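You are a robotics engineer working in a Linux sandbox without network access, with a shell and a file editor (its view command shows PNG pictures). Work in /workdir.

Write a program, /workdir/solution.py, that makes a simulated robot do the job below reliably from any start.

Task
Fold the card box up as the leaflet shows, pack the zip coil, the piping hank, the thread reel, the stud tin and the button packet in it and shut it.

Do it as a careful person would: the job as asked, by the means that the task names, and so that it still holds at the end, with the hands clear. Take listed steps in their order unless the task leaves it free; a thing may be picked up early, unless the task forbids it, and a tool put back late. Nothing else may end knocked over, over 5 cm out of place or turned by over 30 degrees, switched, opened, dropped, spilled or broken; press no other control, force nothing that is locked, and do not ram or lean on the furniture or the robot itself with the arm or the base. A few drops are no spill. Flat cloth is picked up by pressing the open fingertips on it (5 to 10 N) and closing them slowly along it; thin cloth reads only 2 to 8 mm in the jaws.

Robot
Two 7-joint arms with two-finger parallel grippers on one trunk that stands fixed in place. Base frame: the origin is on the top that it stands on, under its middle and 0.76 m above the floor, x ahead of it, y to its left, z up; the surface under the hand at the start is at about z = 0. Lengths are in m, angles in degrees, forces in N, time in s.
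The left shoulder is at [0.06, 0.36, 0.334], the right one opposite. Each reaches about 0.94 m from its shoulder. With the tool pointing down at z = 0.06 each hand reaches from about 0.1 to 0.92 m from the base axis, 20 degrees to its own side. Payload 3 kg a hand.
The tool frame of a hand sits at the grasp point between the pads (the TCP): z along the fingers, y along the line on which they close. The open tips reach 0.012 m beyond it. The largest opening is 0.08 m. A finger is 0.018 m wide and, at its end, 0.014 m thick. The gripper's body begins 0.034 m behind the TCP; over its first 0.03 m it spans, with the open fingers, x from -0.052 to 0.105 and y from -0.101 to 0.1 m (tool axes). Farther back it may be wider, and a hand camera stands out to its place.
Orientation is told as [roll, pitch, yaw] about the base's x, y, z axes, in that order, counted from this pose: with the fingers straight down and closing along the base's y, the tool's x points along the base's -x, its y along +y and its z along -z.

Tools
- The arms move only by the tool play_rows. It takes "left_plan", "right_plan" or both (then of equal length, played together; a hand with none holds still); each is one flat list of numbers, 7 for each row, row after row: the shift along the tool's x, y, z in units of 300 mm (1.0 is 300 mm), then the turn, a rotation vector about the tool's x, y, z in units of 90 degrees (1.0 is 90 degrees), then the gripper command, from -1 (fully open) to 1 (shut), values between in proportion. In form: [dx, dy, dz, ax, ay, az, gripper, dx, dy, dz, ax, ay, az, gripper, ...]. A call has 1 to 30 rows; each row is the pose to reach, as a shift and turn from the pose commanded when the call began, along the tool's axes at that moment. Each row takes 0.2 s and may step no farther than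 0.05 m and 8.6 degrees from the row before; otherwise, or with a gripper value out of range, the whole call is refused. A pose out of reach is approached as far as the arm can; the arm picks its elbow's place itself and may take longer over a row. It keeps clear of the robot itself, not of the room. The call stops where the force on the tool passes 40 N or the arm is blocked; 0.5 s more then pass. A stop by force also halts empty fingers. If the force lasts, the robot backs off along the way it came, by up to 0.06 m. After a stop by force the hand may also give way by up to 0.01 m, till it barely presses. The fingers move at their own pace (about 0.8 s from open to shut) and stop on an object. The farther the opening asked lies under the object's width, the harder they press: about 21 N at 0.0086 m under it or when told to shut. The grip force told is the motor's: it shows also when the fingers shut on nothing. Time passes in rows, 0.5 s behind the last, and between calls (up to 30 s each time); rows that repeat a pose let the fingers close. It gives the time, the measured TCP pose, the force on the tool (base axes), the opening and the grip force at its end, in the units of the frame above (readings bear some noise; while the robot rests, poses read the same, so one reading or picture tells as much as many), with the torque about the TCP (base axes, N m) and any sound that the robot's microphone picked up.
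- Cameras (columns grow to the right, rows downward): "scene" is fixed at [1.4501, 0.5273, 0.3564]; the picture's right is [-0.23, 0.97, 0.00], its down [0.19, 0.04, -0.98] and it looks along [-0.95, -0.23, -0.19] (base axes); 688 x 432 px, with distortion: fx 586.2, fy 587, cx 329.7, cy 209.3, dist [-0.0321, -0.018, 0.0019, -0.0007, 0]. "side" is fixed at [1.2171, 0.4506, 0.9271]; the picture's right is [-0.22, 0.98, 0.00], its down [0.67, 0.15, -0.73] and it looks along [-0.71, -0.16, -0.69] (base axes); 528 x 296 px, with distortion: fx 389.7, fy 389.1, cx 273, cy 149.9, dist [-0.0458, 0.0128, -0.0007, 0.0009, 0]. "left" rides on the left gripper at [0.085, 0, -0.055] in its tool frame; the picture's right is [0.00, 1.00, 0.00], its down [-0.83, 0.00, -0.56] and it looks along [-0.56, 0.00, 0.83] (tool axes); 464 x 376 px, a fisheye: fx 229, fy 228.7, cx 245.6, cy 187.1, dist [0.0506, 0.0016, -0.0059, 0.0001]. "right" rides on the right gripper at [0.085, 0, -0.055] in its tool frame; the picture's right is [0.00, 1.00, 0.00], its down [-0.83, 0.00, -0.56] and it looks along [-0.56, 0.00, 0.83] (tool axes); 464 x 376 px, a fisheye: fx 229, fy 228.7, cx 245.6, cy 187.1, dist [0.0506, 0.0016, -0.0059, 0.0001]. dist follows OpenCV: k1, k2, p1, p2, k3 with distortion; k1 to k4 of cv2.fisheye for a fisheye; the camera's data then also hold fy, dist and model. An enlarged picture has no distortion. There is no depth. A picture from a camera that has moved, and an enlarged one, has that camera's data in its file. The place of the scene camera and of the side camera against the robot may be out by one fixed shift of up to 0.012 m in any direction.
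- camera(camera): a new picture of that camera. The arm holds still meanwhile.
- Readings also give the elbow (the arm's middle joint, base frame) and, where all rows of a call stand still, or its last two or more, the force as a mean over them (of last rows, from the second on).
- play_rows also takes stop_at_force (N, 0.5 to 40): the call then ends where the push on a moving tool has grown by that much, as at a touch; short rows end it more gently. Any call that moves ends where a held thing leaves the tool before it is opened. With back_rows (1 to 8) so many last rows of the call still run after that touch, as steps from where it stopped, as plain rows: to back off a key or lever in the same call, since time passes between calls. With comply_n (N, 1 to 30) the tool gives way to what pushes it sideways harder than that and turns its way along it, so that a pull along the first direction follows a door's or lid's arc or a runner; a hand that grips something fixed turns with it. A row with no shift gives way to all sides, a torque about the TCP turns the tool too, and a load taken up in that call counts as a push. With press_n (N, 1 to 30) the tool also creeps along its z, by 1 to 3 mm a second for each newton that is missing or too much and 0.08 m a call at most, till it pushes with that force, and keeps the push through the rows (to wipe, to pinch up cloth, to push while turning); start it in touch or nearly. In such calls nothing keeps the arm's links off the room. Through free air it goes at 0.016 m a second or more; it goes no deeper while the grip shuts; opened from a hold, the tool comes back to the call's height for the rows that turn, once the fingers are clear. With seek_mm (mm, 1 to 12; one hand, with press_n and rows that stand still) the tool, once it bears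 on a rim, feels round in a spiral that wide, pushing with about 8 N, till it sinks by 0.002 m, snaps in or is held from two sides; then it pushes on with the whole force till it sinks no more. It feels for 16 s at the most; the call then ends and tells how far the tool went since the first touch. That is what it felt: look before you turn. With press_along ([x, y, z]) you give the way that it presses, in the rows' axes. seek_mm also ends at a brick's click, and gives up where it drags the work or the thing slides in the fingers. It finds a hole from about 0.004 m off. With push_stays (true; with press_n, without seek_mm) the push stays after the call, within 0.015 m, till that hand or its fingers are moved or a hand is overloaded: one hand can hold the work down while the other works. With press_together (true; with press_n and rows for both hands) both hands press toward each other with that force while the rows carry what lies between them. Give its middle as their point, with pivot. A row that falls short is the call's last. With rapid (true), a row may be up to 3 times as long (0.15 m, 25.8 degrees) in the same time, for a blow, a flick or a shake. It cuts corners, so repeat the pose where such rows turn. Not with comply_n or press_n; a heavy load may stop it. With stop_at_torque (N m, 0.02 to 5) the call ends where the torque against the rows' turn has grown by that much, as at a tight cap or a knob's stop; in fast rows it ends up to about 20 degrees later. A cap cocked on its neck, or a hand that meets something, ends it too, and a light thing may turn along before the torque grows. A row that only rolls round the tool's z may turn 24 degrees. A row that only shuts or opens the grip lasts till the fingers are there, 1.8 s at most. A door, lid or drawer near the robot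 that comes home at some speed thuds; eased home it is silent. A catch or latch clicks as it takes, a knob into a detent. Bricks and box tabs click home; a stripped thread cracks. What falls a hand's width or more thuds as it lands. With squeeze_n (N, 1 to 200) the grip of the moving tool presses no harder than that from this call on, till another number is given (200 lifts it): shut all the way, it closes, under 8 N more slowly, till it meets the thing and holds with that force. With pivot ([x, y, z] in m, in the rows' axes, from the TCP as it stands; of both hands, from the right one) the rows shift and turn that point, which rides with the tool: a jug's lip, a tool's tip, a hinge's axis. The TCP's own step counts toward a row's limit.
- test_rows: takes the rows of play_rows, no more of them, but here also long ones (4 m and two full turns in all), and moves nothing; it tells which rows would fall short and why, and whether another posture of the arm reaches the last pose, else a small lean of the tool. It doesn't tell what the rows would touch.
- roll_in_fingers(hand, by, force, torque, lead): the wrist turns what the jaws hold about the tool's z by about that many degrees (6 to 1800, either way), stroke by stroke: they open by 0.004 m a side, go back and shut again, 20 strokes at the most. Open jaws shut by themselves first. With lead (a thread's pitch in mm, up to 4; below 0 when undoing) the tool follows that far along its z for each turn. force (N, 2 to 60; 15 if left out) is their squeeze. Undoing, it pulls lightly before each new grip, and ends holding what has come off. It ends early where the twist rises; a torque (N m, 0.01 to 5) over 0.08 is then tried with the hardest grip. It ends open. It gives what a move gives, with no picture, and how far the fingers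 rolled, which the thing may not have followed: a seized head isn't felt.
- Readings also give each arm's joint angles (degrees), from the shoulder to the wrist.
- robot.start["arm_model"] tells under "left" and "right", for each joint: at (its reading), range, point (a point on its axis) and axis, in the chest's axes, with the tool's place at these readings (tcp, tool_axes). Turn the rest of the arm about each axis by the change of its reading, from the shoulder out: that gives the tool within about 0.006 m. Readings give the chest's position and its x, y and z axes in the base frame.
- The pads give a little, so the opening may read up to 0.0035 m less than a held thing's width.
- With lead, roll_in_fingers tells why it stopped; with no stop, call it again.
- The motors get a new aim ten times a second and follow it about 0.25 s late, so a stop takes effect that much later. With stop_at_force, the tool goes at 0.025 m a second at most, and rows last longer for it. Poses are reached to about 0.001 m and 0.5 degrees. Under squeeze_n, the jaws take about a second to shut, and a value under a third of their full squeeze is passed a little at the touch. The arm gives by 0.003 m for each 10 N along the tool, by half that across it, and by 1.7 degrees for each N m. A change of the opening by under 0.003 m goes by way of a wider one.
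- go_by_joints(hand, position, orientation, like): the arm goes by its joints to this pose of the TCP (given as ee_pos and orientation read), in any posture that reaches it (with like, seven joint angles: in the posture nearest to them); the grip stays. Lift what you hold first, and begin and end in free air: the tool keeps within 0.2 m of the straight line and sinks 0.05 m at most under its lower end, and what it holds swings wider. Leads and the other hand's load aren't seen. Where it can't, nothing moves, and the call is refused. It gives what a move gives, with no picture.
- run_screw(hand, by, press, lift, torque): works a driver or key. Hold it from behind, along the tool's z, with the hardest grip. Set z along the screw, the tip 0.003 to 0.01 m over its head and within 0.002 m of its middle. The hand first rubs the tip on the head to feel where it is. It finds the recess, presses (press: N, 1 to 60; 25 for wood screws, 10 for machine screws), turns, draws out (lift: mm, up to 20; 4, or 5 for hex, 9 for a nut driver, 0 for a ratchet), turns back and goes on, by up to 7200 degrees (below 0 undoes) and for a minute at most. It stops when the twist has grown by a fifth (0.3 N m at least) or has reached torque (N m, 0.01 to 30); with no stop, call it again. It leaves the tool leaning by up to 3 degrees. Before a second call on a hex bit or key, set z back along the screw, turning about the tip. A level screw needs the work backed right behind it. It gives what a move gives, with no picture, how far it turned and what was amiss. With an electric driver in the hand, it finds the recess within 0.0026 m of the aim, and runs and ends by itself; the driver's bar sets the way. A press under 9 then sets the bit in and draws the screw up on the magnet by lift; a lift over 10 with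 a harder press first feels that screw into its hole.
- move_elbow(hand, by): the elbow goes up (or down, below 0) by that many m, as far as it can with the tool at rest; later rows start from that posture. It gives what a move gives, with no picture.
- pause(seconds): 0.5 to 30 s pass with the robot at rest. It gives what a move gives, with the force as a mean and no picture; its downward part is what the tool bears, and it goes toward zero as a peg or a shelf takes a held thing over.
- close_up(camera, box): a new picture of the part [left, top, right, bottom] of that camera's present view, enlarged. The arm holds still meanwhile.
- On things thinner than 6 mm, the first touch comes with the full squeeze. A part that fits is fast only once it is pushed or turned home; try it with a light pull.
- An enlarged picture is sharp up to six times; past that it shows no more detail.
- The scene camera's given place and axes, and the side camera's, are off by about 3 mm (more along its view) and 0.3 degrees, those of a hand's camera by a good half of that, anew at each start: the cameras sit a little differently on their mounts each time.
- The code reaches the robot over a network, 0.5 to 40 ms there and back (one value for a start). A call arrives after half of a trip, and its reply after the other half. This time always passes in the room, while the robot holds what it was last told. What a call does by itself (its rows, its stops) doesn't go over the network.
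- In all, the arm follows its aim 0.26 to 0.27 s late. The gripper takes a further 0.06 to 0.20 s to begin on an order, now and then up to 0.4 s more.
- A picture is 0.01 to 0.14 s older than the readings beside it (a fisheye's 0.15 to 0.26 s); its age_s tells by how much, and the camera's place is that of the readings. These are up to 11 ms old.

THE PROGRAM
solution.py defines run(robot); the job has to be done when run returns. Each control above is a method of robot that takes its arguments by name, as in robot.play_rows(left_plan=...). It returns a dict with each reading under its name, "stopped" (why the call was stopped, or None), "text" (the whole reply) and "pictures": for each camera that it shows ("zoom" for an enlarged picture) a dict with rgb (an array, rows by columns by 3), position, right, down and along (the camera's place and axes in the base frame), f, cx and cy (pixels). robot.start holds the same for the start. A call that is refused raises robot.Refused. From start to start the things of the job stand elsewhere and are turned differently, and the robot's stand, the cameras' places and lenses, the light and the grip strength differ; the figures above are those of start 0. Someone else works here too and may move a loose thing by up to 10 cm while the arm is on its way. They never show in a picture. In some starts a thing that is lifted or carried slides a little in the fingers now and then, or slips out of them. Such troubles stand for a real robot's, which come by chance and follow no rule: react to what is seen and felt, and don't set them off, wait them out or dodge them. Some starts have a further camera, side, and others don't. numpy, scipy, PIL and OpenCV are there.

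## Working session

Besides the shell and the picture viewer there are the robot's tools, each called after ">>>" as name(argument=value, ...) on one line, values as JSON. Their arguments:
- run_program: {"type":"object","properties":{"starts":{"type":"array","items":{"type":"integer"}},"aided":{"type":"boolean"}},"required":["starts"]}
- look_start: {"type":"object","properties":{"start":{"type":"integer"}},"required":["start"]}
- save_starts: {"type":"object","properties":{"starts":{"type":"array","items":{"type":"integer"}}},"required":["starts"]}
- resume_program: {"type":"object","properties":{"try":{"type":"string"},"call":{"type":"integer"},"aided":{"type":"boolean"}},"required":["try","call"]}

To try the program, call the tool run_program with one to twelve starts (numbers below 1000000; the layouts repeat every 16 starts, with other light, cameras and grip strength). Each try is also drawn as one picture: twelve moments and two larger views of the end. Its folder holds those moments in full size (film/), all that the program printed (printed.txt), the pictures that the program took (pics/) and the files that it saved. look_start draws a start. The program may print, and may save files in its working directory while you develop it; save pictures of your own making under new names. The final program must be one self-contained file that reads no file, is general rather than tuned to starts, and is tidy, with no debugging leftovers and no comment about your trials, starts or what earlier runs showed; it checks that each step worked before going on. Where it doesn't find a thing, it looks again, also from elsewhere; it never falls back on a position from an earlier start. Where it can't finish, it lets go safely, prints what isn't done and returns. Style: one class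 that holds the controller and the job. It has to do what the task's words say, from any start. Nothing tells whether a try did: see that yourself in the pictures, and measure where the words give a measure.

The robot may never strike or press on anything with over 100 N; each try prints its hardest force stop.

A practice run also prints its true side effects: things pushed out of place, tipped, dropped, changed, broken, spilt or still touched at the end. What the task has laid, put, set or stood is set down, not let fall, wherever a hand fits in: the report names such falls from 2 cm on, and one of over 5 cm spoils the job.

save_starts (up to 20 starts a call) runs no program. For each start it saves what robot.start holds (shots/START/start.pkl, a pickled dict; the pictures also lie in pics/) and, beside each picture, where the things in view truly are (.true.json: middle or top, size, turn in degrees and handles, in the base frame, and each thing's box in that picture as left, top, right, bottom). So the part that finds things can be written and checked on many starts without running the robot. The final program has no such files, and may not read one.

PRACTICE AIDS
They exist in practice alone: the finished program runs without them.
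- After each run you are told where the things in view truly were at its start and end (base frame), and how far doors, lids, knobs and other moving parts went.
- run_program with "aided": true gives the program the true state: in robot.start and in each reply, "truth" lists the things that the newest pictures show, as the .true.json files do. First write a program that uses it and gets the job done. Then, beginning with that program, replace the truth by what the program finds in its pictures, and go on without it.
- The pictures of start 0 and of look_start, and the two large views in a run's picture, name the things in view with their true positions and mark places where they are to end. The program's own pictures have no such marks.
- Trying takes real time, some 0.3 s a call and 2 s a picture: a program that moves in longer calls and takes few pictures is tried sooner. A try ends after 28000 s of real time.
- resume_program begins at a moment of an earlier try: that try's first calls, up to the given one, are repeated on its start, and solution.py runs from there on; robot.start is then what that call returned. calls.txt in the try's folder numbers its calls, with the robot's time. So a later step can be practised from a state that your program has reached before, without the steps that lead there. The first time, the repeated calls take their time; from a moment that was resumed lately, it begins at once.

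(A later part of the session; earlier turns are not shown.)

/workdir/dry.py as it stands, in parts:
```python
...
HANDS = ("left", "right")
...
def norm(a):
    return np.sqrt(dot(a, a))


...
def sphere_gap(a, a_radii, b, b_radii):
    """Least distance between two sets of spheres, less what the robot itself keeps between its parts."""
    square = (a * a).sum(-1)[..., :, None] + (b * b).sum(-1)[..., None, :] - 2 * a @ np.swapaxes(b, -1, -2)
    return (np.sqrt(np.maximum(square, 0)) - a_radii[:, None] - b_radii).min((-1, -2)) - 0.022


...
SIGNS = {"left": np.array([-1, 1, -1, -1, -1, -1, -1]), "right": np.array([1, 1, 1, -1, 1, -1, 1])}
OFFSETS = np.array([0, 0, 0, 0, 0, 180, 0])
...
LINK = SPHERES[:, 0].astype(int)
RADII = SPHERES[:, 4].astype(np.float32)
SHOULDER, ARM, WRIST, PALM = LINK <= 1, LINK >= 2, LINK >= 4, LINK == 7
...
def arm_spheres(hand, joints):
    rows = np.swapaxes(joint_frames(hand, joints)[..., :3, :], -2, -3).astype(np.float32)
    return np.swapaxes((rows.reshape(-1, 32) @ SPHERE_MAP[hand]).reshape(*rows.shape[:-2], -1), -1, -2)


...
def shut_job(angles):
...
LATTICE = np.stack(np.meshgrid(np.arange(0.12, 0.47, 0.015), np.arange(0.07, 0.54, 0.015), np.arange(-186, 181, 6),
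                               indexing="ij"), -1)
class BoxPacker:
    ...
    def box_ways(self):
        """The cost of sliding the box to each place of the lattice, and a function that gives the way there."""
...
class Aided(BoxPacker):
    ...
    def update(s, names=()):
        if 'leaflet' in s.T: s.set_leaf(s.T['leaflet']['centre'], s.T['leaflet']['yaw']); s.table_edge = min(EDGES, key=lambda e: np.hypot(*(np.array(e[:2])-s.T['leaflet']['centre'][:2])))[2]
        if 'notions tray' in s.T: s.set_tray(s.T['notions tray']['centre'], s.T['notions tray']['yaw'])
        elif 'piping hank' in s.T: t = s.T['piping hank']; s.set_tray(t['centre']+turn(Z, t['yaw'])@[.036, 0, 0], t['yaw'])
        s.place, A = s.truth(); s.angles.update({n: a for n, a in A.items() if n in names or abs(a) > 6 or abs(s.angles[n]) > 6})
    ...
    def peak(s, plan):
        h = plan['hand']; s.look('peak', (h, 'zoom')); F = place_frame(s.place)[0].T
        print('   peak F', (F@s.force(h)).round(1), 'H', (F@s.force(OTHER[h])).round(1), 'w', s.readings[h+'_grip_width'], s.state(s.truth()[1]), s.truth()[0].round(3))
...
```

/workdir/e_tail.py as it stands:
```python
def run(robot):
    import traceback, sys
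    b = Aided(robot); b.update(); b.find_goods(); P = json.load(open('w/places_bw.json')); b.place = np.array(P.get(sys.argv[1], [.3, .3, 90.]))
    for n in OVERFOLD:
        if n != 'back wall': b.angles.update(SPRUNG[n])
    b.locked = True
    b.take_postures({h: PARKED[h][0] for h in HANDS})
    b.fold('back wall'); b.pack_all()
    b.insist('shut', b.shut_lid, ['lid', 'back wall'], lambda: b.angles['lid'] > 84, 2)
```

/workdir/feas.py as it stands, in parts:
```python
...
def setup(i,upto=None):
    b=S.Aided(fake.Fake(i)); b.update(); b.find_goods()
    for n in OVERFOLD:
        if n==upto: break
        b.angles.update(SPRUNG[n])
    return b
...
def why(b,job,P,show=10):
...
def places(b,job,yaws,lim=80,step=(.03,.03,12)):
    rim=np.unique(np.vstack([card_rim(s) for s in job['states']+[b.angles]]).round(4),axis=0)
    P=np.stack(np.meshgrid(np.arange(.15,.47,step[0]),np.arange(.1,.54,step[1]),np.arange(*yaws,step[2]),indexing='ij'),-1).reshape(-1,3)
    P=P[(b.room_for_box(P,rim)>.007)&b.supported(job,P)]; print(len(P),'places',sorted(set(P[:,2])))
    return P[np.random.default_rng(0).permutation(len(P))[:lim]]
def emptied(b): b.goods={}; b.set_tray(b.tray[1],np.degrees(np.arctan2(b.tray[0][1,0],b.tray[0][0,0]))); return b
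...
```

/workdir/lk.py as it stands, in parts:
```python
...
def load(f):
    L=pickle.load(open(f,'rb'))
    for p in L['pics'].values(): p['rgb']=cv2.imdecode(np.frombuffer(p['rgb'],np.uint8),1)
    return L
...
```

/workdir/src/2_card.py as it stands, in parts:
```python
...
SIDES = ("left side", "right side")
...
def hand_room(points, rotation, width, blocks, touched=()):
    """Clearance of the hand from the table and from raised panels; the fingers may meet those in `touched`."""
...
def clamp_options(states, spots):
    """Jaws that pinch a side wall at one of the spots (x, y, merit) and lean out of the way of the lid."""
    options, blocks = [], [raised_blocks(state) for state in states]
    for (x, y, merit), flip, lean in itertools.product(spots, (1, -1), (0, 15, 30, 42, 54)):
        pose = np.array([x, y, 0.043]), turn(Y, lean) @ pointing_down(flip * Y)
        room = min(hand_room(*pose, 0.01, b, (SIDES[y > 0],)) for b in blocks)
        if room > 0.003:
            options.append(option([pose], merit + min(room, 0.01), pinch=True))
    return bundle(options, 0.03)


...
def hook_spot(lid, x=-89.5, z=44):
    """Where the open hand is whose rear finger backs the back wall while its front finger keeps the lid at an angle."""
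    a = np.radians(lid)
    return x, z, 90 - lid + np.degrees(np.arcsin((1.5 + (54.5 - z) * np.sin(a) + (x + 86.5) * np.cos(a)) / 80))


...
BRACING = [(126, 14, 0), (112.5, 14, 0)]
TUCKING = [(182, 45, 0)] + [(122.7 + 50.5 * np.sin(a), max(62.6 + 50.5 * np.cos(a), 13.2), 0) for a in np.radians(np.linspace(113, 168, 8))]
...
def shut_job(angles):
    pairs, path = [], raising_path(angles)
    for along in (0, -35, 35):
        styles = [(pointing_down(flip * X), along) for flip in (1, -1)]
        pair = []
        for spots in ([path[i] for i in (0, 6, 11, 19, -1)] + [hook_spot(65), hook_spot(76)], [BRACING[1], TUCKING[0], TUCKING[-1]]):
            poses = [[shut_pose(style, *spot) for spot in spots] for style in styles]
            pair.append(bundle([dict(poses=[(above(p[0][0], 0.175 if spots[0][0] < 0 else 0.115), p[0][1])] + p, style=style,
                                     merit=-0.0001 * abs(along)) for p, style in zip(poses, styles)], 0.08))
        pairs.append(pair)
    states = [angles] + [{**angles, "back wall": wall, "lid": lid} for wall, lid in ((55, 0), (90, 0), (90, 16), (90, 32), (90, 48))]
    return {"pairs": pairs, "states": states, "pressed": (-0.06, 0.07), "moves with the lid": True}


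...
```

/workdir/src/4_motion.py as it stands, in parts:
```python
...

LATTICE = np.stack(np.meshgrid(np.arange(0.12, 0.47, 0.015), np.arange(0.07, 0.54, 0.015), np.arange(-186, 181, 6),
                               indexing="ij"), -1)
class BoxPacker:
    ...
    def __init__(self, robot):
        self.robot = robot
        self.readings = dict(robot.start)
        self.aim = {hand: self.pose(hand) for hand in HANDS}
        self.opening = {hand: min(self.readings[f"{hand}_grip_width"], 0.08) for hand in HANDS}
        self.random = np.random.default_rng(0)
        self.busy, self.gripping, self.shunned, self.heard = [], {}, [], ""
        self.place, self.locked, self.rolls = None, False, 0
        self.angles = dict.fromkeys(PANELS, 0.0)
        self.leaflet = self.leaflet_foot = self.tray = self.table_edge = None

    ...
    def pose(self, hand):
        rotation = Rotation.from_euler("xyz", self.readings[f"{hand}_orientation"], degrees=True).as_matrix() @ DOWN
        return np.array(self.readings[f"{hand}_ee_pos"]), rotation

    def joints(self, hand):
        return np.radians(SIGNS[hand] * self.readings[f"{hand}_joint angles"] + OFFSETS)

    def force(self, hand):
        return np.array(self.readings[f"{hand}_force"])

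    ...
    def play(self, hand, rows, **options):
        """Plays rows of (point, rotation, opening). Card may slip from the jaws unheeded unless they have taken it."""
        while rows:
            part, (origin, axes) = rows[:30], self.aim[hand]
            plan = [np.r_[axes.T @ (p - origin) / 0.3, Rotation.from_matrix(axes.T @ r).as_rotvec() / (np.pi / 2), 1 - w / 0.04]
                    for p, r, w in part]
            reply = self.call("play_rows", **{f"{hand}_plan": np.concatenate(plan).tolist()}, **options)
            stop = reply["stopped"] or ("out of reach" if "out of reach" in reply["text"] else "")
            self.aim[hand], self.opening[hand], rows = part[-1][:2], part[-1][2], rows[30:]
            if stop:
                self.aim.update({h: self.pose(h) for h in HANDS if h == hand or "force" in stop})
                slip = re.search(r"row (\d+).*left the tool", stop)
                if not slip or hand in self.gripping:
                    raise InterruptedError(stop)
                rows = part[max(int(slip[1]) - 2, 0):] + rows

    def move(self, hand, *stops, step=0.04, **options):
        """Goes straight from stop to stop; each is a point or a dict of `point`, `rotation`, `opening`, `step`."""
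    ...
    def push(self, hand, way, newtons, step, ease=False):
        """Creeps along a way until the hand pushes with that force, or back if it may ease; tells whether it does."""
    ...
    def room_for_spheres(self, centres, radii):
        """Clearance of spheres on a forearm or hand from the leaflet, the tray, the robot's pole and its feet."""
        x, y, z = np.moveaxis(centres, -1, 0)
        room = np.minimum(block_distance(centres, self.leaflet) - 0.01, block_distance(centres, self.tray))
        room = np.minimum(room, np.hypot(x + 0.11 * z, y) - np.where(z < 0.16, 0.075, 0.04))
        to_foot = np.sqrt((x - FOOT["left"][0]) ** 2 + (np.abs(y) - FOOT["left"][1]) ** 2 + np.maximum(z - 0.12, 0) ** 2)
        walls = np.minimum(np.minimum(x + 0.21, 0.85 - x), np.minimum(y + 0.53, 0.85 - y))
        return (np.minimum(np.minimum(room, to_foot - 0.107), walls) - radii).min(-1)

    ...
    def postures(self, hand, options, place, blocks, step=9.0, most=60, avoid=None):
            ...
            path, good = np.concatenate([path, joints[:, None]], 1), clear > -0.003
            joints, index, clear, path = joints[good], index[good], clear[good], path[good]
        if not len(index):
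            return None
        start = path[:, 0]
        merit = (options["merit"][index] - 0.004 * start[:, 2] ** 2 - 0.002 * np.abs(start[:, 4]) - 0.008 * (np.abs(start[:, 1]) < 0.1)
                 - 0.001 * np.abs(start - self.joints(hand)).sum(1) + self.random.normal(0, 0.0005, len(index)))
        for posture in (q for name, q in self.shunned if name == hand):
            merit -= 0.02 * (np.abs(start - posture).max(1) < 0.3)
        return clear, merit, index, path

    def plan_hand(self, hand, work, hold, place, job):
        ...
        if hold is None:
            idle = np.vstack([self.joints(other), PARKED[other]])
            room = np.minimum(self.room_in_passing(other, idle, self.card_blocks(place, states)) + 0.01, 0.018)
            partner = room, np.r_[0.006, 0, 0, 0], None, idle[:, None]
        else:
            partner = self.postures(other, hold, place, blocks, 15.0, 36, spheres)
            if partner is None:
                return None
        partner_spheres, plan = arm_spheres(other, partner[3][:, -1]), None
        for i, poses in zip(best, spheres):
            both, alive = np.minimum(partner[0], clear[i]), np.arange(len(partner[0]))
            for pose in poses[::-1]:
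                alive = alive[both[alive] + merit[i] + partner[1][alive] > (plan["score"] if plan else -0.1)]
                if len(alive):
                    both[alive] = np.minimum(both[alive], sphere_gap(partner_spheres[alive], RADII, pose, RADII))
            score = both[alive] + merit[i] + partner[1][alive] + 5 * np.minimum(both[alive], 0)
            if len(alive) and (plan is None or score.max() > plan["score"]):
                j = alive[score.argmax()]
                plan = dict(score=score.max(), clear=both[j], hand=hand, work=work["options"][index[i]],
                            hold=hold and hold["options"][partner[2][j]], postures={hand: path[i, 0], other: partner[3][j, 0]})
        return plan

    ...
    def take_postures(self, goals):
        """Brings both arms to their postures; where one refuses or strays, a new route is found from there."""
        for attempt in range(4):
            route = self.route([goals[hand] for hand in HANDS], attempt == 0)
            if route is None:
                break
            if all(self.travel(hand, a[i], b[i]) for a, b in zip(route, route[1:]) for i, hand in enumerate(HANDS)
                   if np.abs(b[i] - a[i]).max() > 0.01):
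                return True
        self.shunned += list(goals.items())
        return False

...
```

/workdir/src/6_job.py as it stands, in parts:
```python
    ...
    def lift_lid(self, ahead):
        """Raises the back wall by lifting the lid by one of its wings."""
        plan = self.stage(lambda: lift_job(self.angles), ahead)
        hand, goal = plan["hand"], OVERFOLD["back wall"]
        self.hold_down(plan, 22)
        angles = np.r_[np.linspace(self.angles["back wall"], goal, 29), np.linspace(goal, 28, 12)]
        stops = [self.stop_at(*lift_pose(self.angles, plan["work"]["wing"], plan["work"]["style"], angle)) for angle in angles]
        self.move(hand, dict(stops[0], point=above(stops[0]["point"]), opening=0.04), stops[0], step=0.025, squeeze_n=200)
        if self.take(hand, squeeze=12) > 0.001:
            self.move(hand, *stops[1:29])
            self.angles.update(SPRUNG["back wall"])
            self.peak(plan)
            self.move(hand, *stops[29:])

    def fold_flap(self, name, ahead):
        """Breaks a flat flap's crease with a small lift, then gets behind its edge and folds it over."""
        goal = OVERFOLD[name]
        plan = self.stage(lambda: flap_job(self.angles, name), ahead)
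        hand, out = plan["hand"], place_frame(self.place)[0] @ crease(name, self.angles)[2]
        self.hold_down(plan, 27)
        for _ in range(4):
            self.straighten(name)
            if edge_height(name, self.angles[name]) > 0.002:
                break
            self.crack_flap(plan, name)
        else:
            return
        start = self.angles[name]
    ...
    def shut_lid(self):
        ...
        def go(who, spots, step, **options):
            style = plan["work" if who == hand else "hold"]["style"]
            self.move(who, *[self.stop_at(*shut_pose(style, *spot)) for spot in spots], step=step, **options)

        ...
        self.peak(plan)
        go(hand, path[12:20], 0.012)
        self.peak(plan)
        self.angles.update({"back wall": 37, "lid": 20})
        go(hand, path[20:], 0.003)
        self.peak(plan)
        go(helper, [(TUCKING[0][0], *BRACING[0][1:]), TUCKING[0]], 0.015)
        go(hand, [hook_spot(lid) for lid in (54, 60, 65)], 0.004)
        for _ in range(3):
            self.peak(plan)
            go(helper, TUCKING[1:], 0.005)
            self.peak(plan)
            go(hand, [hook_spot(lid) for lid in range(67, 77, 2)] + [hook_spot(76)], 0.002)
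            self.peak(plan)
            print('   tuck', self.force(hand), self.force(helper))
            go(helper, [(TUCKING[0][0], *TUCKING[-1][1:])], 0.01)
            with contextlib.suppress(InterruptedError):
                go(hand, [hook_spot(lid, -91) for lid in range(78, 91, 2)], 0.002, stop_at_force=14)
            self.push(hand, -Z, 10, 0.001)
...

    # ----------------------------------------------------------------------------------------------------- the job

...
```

View /workdir/w/m1.png

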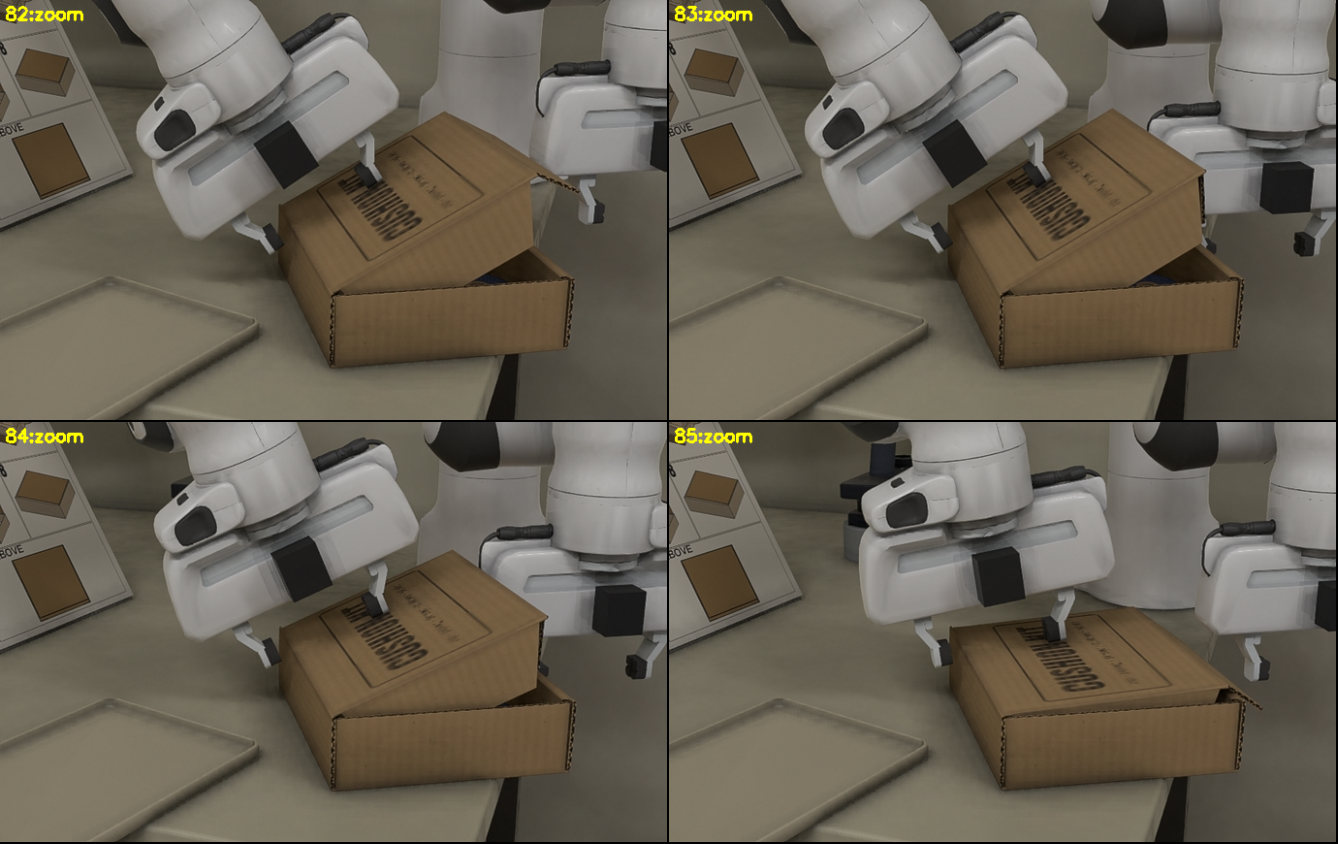

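View /workdir/w/m.png

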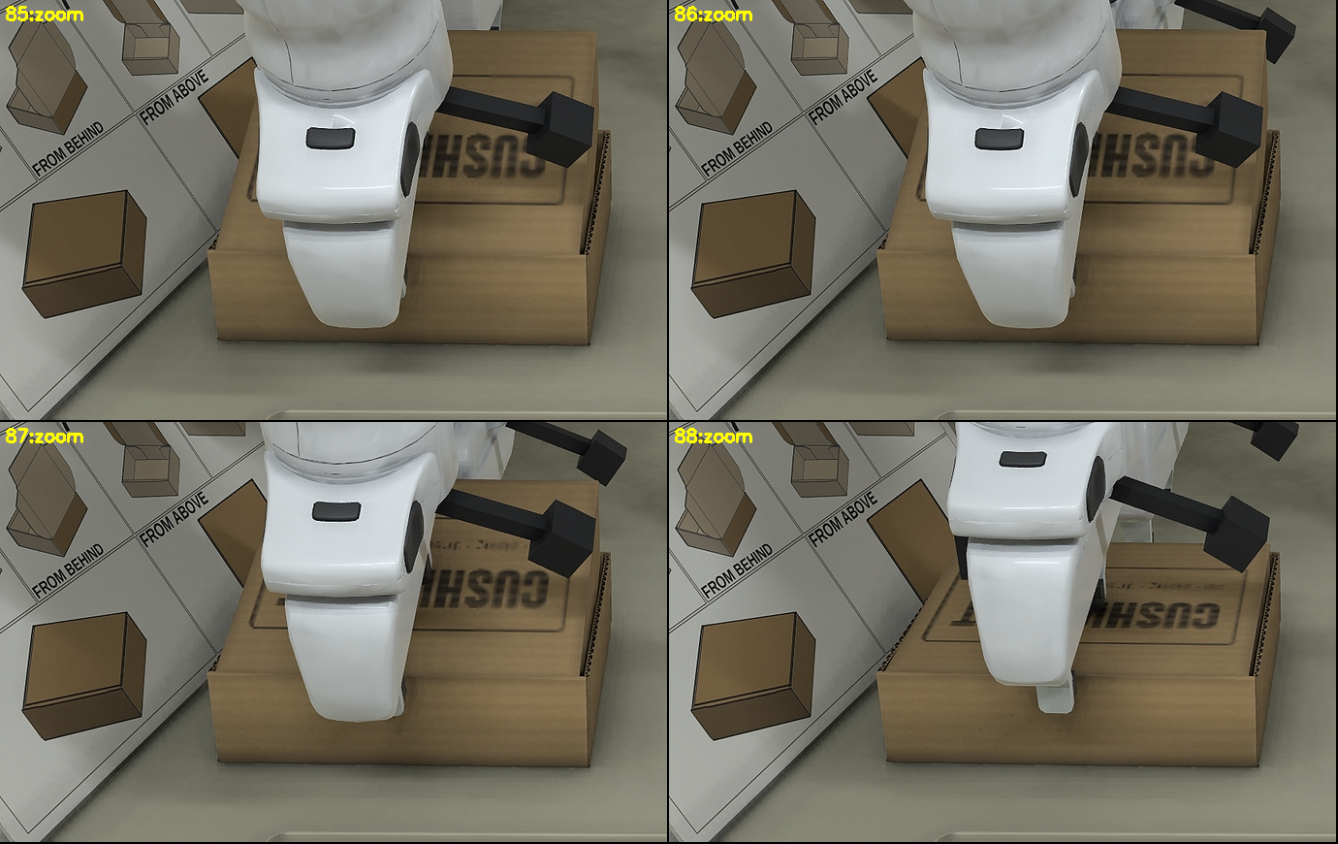

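```bash
cd /workdir && f() { cut -c1-175 | sed 's/FW:90 WT:[0-9]* IW:[0-9]* //; s/[LR]FE:90 //g; s/[LR]S:9. //g;s/[LR]BE:9. //g; s/the force on the tool/F/' | grep -v "^ *File\|^    \|Traceback"; }; echo == 36; sed -n '/^fold the back wall/,$p' runs/073_start36/out.txt | f; echo == 37; sed -n '/^pack the stud/,/^shut/p' runs/073_start37/out.txt | f | head -9; echo == 39; sed -n '/^fold the back wall/,$p' runs/073_start39/out.txt | f; echo == 46; sed -n '/^fold the left front ear/,$p' runs/073_start46/out.txt | f; for s in 45 47; do echo == $s; sed -n '/^shut/,$p' runs/073_start$s/out.txt | f; done
```

```text
== 36
fold the back wall
  right works, clear 0.008 [0. 5. 0.] hold [ 0.015 -0.102  0.043] [  0. -30. 180.]
   peak F [-1.6 -0.9  1.4] H [-0.5  2.2 21.7] w 0.0029 lid:8 tuck:57 LW:90 BW:69 [ 0.345  0.326 84.   ]
   t=800 cpu=91 BW:22 tuck:57 LW:90 RW:95 [ 0.345  0.325 84.   ]
pack the thread reel
  left works, clear 0.018 [-10.  14. 178.]
   grip 0.0 [-0.4  0.3 -0.6]
   tilt 17.204650534085253 carried 0.0 [ 0.4 -0.5 -0.6]
   set 0.0 [ 0.4  0.  -0.3]
   t=827 cpu=92 BW:22 tuck:57 LW:90 RW:95 [ 0.345  0.325 84.   ]
pack the stud tin
  left works, clear 0.013 [19.  0.  0.]
   grip 0.0479 [-0.5 -0.3 -0.3]
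   tilt 19.0 carried 0.0479 [ 0.2  0.5 -1.6]
   set 0.0479 [ 0.5  0.2 -1.9]
   t=846 cpu=92 BW:22 tuck:57 LW:90 RW:95 [ 0.345  0.325 84.   ]
pack the button packet
  left works, clear 0.016 [19.  0.  0.]
   grip 0.0538 [-0.4  0.5  0.8]
   tilt 19.0 carried 0.0538 [-0.5  0.5  0.7]
STOP stopped in row 7 (left hand): F changed by as much as w
   set 0.0538 [ 0.1 -0.2  0.4]
   t=862 cpu=93 BW:22 tuck:57 LW:90 RW:95 [ 0.345  0.325 84.   ]
pack the zip coil
  left works, clear 0.018 [0. 0. 0.]
   grip 0.0494 [-0.5  0.1  0.3]
   tilt 0.0 carried 0.0494 [-0.4  0.5 -1. ]
STOP stopped in row 7 (left hand): F changed by as much as w
   set 0.0494 [ 0.1  0.2 -0.1]
   t=879 cpu=93 BW:22 tuck:57 LW:90 RW:95 [ 0.345  0.325 84.   ]
pack the piping hank
  left works, clear 0.018 [0. 0. 0.]
STOP stopped in row 6 (left hand): F passed its limit at 40 
   t=885 cpu=94 BW:22 tuck:57 LW:90 RW:95 [ 0.345  0.325 84.   ]
pack the piping hank
  left works, clear 0.018 [0. 0. 0.]
STOP stopped in row 1 (left hand): F passed its limit at 40 
   t=891 cpu=94 BW:22 tuck:57 LW:90 RW:95 [ 0.345  0.325 84.   ]
pack the piping hank
  left works, clear 0.018 [0. 0. 0.]
   THING MOVED (array([0.607, 0.276]), -85.0) (array([0.611, 0.278]), -86.0)
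   t=893 cpu=94 BW:22 tuck:57 LW:90 RW:95 [ 0.345  0.325 84.   ]
pack the piping hank
  left works, clear 0.018 [0. 0. 0.]
STOP stopped in row 6 (left hand): F passed its limit at 40 
   t=897 cpu=95 BW:22 tuck:57 LW:90 RW:95 [ 0.345  0.325 84.   ]
RuntimeError: it didn't manage to pack the piping hank
== 37
pack the stud tin
  left works, clear 0.018 [  0.   0. 180.]
   grip 0.0001 [-0.3 -0.7 -0.1]
   tilt 0.0 carried 0.0001 [ 0.2  0.2 -0.3]
   set 0.0001 [ 1.  -0.1  0.6]
   t=948 cpu=123 BW:20 tuck:59 LW:94 RW:89 [0.358 0.145 0.   ]
pack the zip coil
  left works, clear 0.018 [  0.   0. 180.]
   grip 0.0482 [-0.5 -0.2 -0.2]
== 39
fold the back wall
  left works, clear 0.017 [  0.  -5. 180.] hold [-0.025  0.102  0.043] [ 0. 15.  0.]
   peak F [-8.3 -6.1  2.8] H [ 9.   4.  14.9] w 0.0031 IW:91 BW:47 lid:25 tuck:58 LW:87 RW:89 [  0.368   0.34  114.   ]
   t=707 cpu=53 BW:14 lid:7 tuck:58 LW:90 RW:94 [  0.377   0.327 108.   ]
fold the back wall
RuntimeError: no place was found at which both hands reach the box
== 46
fold the left front ear
  right works, clear 0.013 [  4.   3. -38.] hold [-0.17   0.07   0.018] [ 0. 35. 60.]
   t=165 cpu=11 LFE:77 LBE:-38 RFE:-39 RBE:-39 [  0.332   0.235 -43.   ]
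fold the right front ear
  left works, clear 0.006 [-4.  3. 39.] hold [-0.113  0.004  0.018] [   0.   20. -120.]
!! right hand out of reach, approached as far as the arm can: row 4 (row 4: the arm would meet the robot's body; short by 0.026 m and 0.0 degrees)
   t=178 cpu=12 LFE:77 LBE:-38 RS:83 RFE:-38 RBE:-39 [  0.332   0.235 -43.   ]
fold the right front ear
  left works, clear 0.006 [-4.  3. 38.] hold [-0.113  0.004  0.018] [   0.   20. -120.]
!! right hand out of reach, approached as far as the arm can: row 4 (row 4: the arm would meet the robot's body; short by 0.024 m and 0.0 degrees)
   t=184 cpu=13 LFE:77 LBE:-38 RS:83 RFE:-38 RBE:-39 [  0.332   0.235 -43.   ]
fold the right front ear
  left works, clear 0.006 [-4.  3. 38.] hold [-0.113  0.004  0.018] [   0.   20. -120.]
!! right hand out of reach, approached as far as the arm can: row 4 (row 4: the arm would meet the robot's body; short by 0.021 m and 0.0 degrees)
   t=190 cpu=13 LFE:77 LBE:-38 RS:83 RFE:-38 RBE:-39 [  0.332   0.235 -43.   ]
fold the right front ear
  left works, clear 0.006 [-4.  3. 38.] hold [-0.113  0.004  0.018] [   0.   20. -120.]
!! right hand out of reach, approached as far as the arm can: row 4 (row 4: the arm would meet the robot's body; short by 0.022 m and 0.0 degrees)
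   t=195 cpu=14 LFE:77 LBE:-38 RS:83 RFE:-38 RBE:-39 [  0.332   0.235 -43.   ]
RuntimeError: it didn't manage to fold the right front ear
== 45
shut
   t=928 cpu=85 BW:20 tuck:57 LW:94 RW:89 [  0.379   0.417 102.   ]
RuntimeError: no place was found at which both hands reach the box
== 47
shut
   t=847 cpu=67 BW:20 tuck:58 LW:92 RS:89 RW:90 [ 0.434  0.415 42.   ]
RuntimeError: no place was found at which both hands reach the box
```

```bash
cd /workdir && export OMP_NUM_THREADS=1 OPENBLAS_NUM_THREADS=1 && cat src/[1-8]*.py aid.py e_tail.py > dry.py && cat > t.py <<'E'
from feas import *
i=int(sys.argv[1])
b=emptied(setup(i)); print(b.tray[1],b.table_edge); b.angles['back wall']=21
job=shut_job(b.angles); b.place=np.array({13:[.379,.417,102],15:[.434,.415,42]}[i])
costs,way_to=b.box_ways(); N=LATTICE.reshape(-1,3); print('reachable yaws',sorted(set(N[np.isfinite(costs),2].astype(int).tolist())))
P=places(b,job,(-180,180),70); why(b,job,P,8)
E
timeout 250 python -u t.py 13 > w/a.txt 2>&1 & timeout 250 python -u t.py 15 > w/b.txt 2>&1; wait; sed 's/np.float64//g' w/a.txt w/b.txt; cat > t2.py <<'E'
from dry import *
import json
np.set_printoptions(suppress=True,precision=3,linewidth=170)
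for r,t0,t1 in (('46',172,179),('32',962,972),('33',1060,1068)):
    log=json.load(open(f'runs/073_start{r}/log.json'))
    for l in log:
        if 'time' in l and t0<l['time']<t1 and l.get('call')=='play_rows':
            q={h:np.radians(SIGNS[h]*l[h+'_joint angles']+OFFSETS) for h in HANDS}; S={h:arm_spheres(h,q[h]) for h in HANDS}
            d=norm(S['left'][:,None]-S['right'])-RADII[:,None]-RADII; i,j=np.unravel_index(d.argmin(),d.shape)
            x,y,z=S['right'].T; p=np.hypot(x+.11*z,y)-RADII; k=np.where(ARM,p,9).argmin()
            f=np.hypot(x-.06,y-.36)-RADII; m=np.where(z<.25,f,9).argmin()
            print(r,l['time'],l['right_ee_pos'],l['right_orientation'],'gap %.3f'%d.min(),LINK[i],S['left'][i],LINK[j],S['right'][j],'pole %.3f'%p[k],LINK[k],S['right'][k],'foot %.3f'%f[m],S['right'][m])
log=json.load(open(f'runs/073_start39/log.json'))
for l in log:
    if 'time' in l and 680<l['time']<708 and l.get('call')=='play_rows': print(l['time'],*[(l[h+'_ee_pos'],l[h+'_orientation'],l[h+'_force'],l[h+'_grip_width']) for h in HANDS])
E
timeout 100 python t2.py; grep -B3 "fold the back wall" runs/073_start39/out.txt | head -4 | cut -c1-150
```

```text
[0.65  0.287 0.   ] 0.485
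reachable yaws [-6, 0, 6, 12, 18, 24, 30, 36, 42, 48, 54, 60, 66, 72, 78, 84, 90, 96, 102, 108, 114, 120, 126, 132, 138, 144, 150, 156, 162, 168, 174, 180]
509 places [(-180.0), (-168.0), (-156.0), (-144.0), (-132.0), (-120.0), (-108.0), (-96.0), (-84.0), (-72.0), (-60.0), (-48.0), (-36.0), (12.0), (24.0), (36.0), (48.0), (60.0), (72.0), (84.0), (96.0), (108.0), (120.0), (132.0), (144.0), (156.0), (168.0)]
work/partner/both feasible by hand [[38, 27, 12], [1, 6, 0]]
   [0.018 0.018 0.018] left [   0.33    0.25 -132.  ]
   [0.018 0.018 0.018] left [   0.42    0.22 -144.  ]
   [0.018 0.018 0.018] left [   0.36    0.34 -144.  ]
   [0.018 0.018 0.018] left [   0.36    0.25 -132.  ]
   [0.018 0.018 0.018] left [   0.3     0.31 -132.  ]
   [0.018 0.018 0.018] left [   0.33    0.25 -144.  ]
   [0.015 0.018 0.015] left [  0.33   0.37 -60.  ]
   [0.014 0.014 0.018] left [   0.33    0.25 -120.  ]
[0.588 0.197 0.   ] 0.45
reachable yaws [-12, -6, 0, 6, 12, 18, 24, 30, 36, 42, 48, 54, 60, 66, 72, 78, 84, 90, 96, 102, 108, 114, 120, 126, 132, 138, 144, 150, 156, 162, 168, 174, 180]
516 places [(-180.0), (-168.0), (-156.0), (-144.0), (-132.0), (-120.0), (-108.0), (-96.0), (-84.0), (-72.0), (-60.0), (-48.0), (-12.0), (0.0), (12.0), (24.0), (36.0), (48.0), (60.0), (72.0), (84.0), (96.0), (108.0), (120.0), (132.0), (144.0), (156.0), (168.0)]
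work/partner/both feasible by hand [[36, 26, 19], [5, 12, 0]]
   [0.018 0.018 0.018] left [   0.3     0.31 -132.  ]
   [0.018 0.018 0.018] left [   0.33    0.16 -132.  ]
   [0.018 0.018 0.018] left [  0.33   0.28 -84.  ]
   [0.018 0.018 0.018] left [   0.33    0.28 -120.  ]
   [0.018 0.018 0.018] left [   0.36    0.13 -132.  ]
   [0.018 0.018 0.018] left [   0.3     0.31 -144.  ]
   [0.018 0.018 0.018] left [   0.33    0.16 -144.  ]
   [0.017 0.018 0.018] left [   0.3     0.22 -132.  ]
46 175.4 [0.2499, 0.3133, 0.0528] [-0.1, 19.8, -163.2] gap 0.029 0 [0.085 0.377 0.334] 5 [0.171 0.289 0.281] pole 0.071 2 [ 0.048 -0.069  0.493] foot 0.095 [0.182 0.293 0.248]
46 176.4 [0.2501, 0.3132, 0.0529] [-0.1, 19.8, -163.2] gap 0.028 0 [0.086 0.376 0.334] 5 [0.171 0.289 0.281] pole 0.071 2 [ 0.048 -0.069  0.493] foot 0.095 [0.182 0.293 0.248]
46 177.5 [0.2519, 0.3132, 0.1136] [0.0, 19.8, -163.1] gap 0.018 0 [0.086 0.376 0.334] 5 [0.173 0.29  0.342] pole 0.088 2 [ 0.048 -0.091  0.527] foot 0.117 [0.203 0.38  0.19 ]
32 967.3 [0.1459, 0.18, 0.026] [-0.2, 0.0, 90.1] gap 0.056 1 [0.046 0.281 0.334] 5 [0.145 0.18  0.268] pole 0.104 4 [0.114 0.064 0.233] foot 0.148 [0.145 0.214 0.081]
32 969.7 [0.0769, 0.1799, 0.0507] [0.0, 0.0, 90.1] gap 0.014 1 [0.046 0.281 0.334] 5 [0.077 0.18  0.292] pole 0.056 4 [0.058 0.061 0.257] foot 0.126 [0.077 0.214 0.105]
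32 970.5 [0.0769, 0.1798, 0.0505] [0.0, 0.0, 90.1] gap 0.013 1 [0.046 0.281 0.334] 5 [0.078 0.18  0.293] pole 0.056 4 [0.058 0.062 0.258] foot 0.126 [0.078 0.215 0.106]
32 971.5 [0.0769, 0.1799, 0.0506] [0.0, 0.0, 90.1] gap 0.013 1 [0.046 0.281 0.334] 5 [0.078 0.18  0.293] pole 0.056 4 [0.058 0.062 0.258] foot 0.126 [0.078 0.215 0.106]
33 1060.5 [0.0767, 0.1766, 0.0255] [-0.2, 0.0, 90.1] gap 0.030 1 [0.041 0.282 0.334] 5 [0.076 0.177 0.267] pole 0.053 4 [0.06  0.057 0.232] foot 0.129 [0.076 0.21  0.08 ]
33 1062.5 [0.0767, 0.1765, 0.0253] [-0.2, 0.0, 90.1] gap 0.032 1 [0.037 0.283 0.334] 5 [0.076 0.177 0.267] pole 0.053 4 [0.06  0.057 0.232] foot 0.129 [0.076 0.21  0.08 ]
33 1064.6 [0.0767, 0.1765, 0.0253] [-0.1, 0.0, 90.1] gap 0.032 1 [0.037 0.283 0.334] 5 [0.076 0.177 0.267] pole 0.053 4 [0.06  0.057 0.232] foot 0.129 [0.076 0.21  0.08 ]
33 1066.1 [0.0771, 0.1768, 0.0971] [-0.2, 0.0, 90.0] gap 0.014 1 [0.037 0.283 0.334] 5 [0.077 0.177 0.339] pole 0.051 4 [0.048 0.06  0.304] foot 0.129 [0.077 0.211 0.152]
33 1067.5 [0.0774, 0.1766, 0.1272] [-0.2, -0.1, 90.0] gap 0.014 1 [0.037 0.283 0.334] 5 [0.077 0.177 0.334] pole 0.062 4 [0.059 0.058 0.334] foot 0.129 [0.077 0.211 0.182]
681.7 ([0.5525, 0.0953, 0.1148], [0.0, -5.1, -72.0], [0.6, 0.1, -0.2], 0.0) ([0.2879, 0.2705, 0.046], [0.0, 15.2, 107.9], [0.6, -0.7, 1.3], 0.0024)
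683.3 ([0.5525, 0.0953, 0.1148], [0.0, -5.1, -72.0], [-0.2, -0.1, 0.9], 0.0) ([0.2882, 0.2709, 0.046], [0.0, 15.1, 107.9], [-2.2, 0.6, 4.6], 0.0024)
684.8 ([0.5525, 0.0953, 0.1149], [0.0, -5.1, -72.0], [-0.6, 0.2, 0.0], 0.0) ([0.2888, 0.2716, 0.0458], [-0.1, 15.0, 107.9], [-1.9, -1.6, 14.7], 0.0024)
686.2 ([0.5525, 0.0953, 0.1149], [0.0, -5.1, -72.0], [1.0, 0.0, -0.1], 0.0) ([0.2888, 0.2721, 0.0459], [-0.1, 14.9, 108.0], [-1.2, -6.3, 20.8], 0.0024)
687.9 ([0.5527, 0.0945, 0.0449], [0.0, -5.1, -71.9], [0.2, 0.0, -0.3], 0.04) ([0.2889, 0.2724, 0.0458], [-0.1, 14.9, 108.0], [-1.0, -3.5, 18.8], 0.0024)
691.9 ([0.5528, 0.0945, 0.0447], [0.4, -5.1, -72.1], [2.8, 0.8, 0.0], 0.0025) ([0.2889, 0.2731, 0.0455], [-0.2, 14.8, 107.8], [-0.4, -3.1, 19.5], 0.0024)
698.0 ([0.5009, 0.2607, 0.1939], [0.2, -26.6, -71.5], [8.4, -6.0, 2.8], 0.0031) ([0.2841, 0.2759, 0.0453], [-0.8, 15.6, 109.4], [-6.6, 7.3, 14.9], 0.0036)
701.0 ([0.5401, 0.1343, 0.1263], [0.0, -12.8, -72.0], [-1.5, 0.8, -0.3], 0.0026) ([0.2888, 0.2731, 0.0451], [-0.2, 14.9, 107.9], [-0.4, -0.8, 15.6], 0.0026)
702.4 ([0.5401, 0.1343, 0.1264], [0.0, -12.9, -72.0], [0.2, -0.1, 1.3], 0.03) ([0.2889, 0.2731, 0.0451], [-0.1, 14.8, 107.9], [0.5, -3.2, 18.6], 0.0026)
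703.3 ([0.54, 0.1343, 0.157], [0.1, -12.8, -72.0], [-0.6, 0.6, -0.8], 0.03) ([0.2889, 0.2731, 0.045], [-0.1, 14.8, 107.9], [-0.5, -2.5, 18.1], 0.0026)
705.3 ([0.54, 0.1343, 0.1567], [0.0, -12.9, -72.0], [-0.9, 0.0, -0.1], 0.03) ([0.2887, 0.2729, 0.0451], [0.1, 14.8, 108.0], [0.9, -0.2, 0.0], 0.0296)
706.8 ([0.54, 0.1343, 0.1566], [0.0, -12.9, -72.0], [0.4, -0.1, 0.1], 0.03) ([0.2896, 0.2724, 0.1153], [0.1, 14.8, 108.0], [-0.2, -0.4, -0.7], 0.0296)
   crack -0.5
   t=644 cpu=52 FW:90 WT:88 IW:91 tuck:58 LS:91 LW:93 LFE:90 LBE:94 RS:90 RW:7 RFE:90 RBE:95 [  0.377   0.325 108.   ]
   t=671 cpu=52 FW:90 WT:88 IW:91 tuck:58 LS:91 LW:93 LFE:90 LBE:94 RS:90 RW:94 RFE:90 RBE:95 [  0.377   0.325 108.   ]
fold the back wall
```

```bash
cd /workdir && python - <<'E'
def sub(f,a,b):
    s=open(f).read(); assert s.count(a)==1,(f,a,s.count(a)); open(f,'w').write(s.replace(a,b))
c='src/2_card.py'; m='src/4_motion.py'; j='src/6_job.py'
sub(c,"room = min(hand_room(*pose, 0.01, b, (SIDES[y > 0],)) for b in blocks)","room = min(hand_room(pose[0] + np.outer((-0.005, 0, 0.005), Y), pose[1], 0.01, b, (SIDES[y > 0],)).min() for b in blocks)")
sub(c,"[BRACING[1], TUCKING[0], TUCKING[-1]]):","[BRACING[1], TUCKING[-1], TUCKING[0]]):")
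sub(m,"np.arange(-186, 181, 6)","np.arange(-186, 241, 6)")
sub(m,"np.where(z < 0.16, 0.075, 0.04))","np.interp(z, [0.16, 0.17, 0.38, 0.45], [0.075, 0.04, 0.04, 0.065]))")
sub(m,"""        partner_spheres, plan = arm_spheres(other, partner[3][:, -1]), None
""","""        partner_spheres, plan = arm_spheres(other, partner[3]), None
""")
sub(m,"""            for pose in poses[::-1]:
                alive = alive[both[alive] + merit[i] + partner[1][alive] > (plan["score"] if plan else -0.1)]
                if len(alive):
                    both[alive] = np.minimum(both[alive], sphere_gap(partner_spheres[alive], RADII, pose, RADII))
""","""            for pose, k in [(pose, -1) for pose in poses[::-1]] + [(poses[k and -1], k) for k in range(partner[3].shape[1] - 1)]:
                alive = alive[both[alive] + merit[i] + partner[1][alive] > (plan["score"] if plan else -0.1)]
                if len(alive):
                    both[alive] = np.minimum(both[alive], sphere_gap(partner_spheres[alive, k], RADII, pose, RADII))
""")
sub(m,"            merit -= 0.02 * (np.abs(start - posture).max(1) < 0.3)\n","            clear[np.abs(start - posture).max(1) < 0.2] = -0.002\n")
sub(m,"""                slip = re.search""","""                self.shunned += [(hand, self.taken[hand])] * (stop == "out of reach")
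                slip = re.search""")
sub(m,"""        for attempt in range(4):
            route = self.route(""","""        self.taken = goals
        for attempt in range(4):
            route = self.route(""")
sub(m,"""        self.random = np.random.default_rng(0)
""","""        self.taken = {hand: self.joints(hand) for hand in HANDS}
        self.random = np.random.default_rng(0)
""")
s=open(j).read()
a=s.index("        for _ in range(3):\n            self.peak(plan)\n            go(helper, TUCKING[1:]"); b=s.index("    # ----------------------------------------------------------------------------------------------------- the job")
s=s[:a]+'''        self.peak(plan)
        go(helper, TUCKING[1:], 0.005)
        for lid, ease in ((72, 0), (77, 0), (81, 3), (84, 6), (86, 9), (88, 13)):
            go(helper, [(TUCKING[-1][0] + ease, *TUCKING[-1][1:])], 0.001)
            go(hand, [hook_spot(lid)], 0.001)
            print('   tuck', lid, self.force(hand), self.force(helper))
        self.peak(plan)
        go(helper, [(TUCKING[0][0] - 15, *TUCKING[-1][1:])], 0.01)
        go(hand, [hook_spot(90, -91)], 0.001)
        self.push(hand, -Z, 16, 0.001)
        self.peak(plan)
        self.angles.update({"back wall": 90, "lid": 88, "tuck": 90})
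        self.move(hand, self.aim[hand][0] + self.aim[hand][1] @ Z * -0.02, step=0.003)
        self.peak(plan)

'''+s[b:]
open(j,'w').write(s)
E
grep -n "hook_spot(90" -r src; python - <<'E'
import json
for s in (34,):
    print(open(f'/workdir/runs/073_start{s}/calls.txt').read().split('\n')[-60:])
E
```

```text
src/6_job.py:267:        go(hand, [hook_spot(90, -91)], 0.001)
['567 896.5 s play_rows', '568 902.5 s play_rows', '569 904.1 s play_rows', '570 905.2 s play_rows', '571 905.2 s close_up', '572 905.3 s camera', '573 905.4 s camera', '574 908.0 s go_by_joints', '575 910.2 s go_by_joints', '576 911.5 s go_by_joints', '577 911.5 s close_up', '578 911.6 s camera', '579 911.6 s camera', '580 913.2 s play_rows', '581 914.4 s play_rows', '582 915.8 s play_rows', '583 917.1 s play_rows', '584 919.1 s play_rows', '585 925.2 s play_rows', '586 925.3 s camera', '587 925.3 s close_up', '588 929.1 s play_rows', '589 929.2 s camera', '590 929.2 s close_up', '591 934.8 s play_rows', '592 934.8 s camera', '593 934.9 s close_up', '594 937.1 s play_rows', '595 938.3 s play_rows', '596 938.3 s camera', '597 938.4 s close_up', '598 942.4 s play_rows', '599 942.4 s camera', '600 942.4 s close_up', '601 944.2 s play_rows', '602 944.3 s camera', '603 944.3 s close_up', '604 945.9 s play_rows', '605 947.9 s play_rows', '606 947.9 s camera', '607 948.0 s close_up', '608 950.0 s play_rows', '609 950.0 s camera', '610 950.1 s close_up', '611 951.7 s play_rows', '612 952.6 s play_rows', '613 952.7 s close_up', '614 952.7 s camera', '615 952.8 s camera', '616 956.3 s go_by_joints', '617 958.5 s go_by_joints', '618 961.0 s go_by_joints', '619 963.5 s go_by_joints', '620 967.3 s go_by_joints', '621 969.5 s go_by_joints', '622 980.1 s pause', '623 980.1 s close_up', '624 980.2 s camera', '625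 980.2 s camera', '']
```

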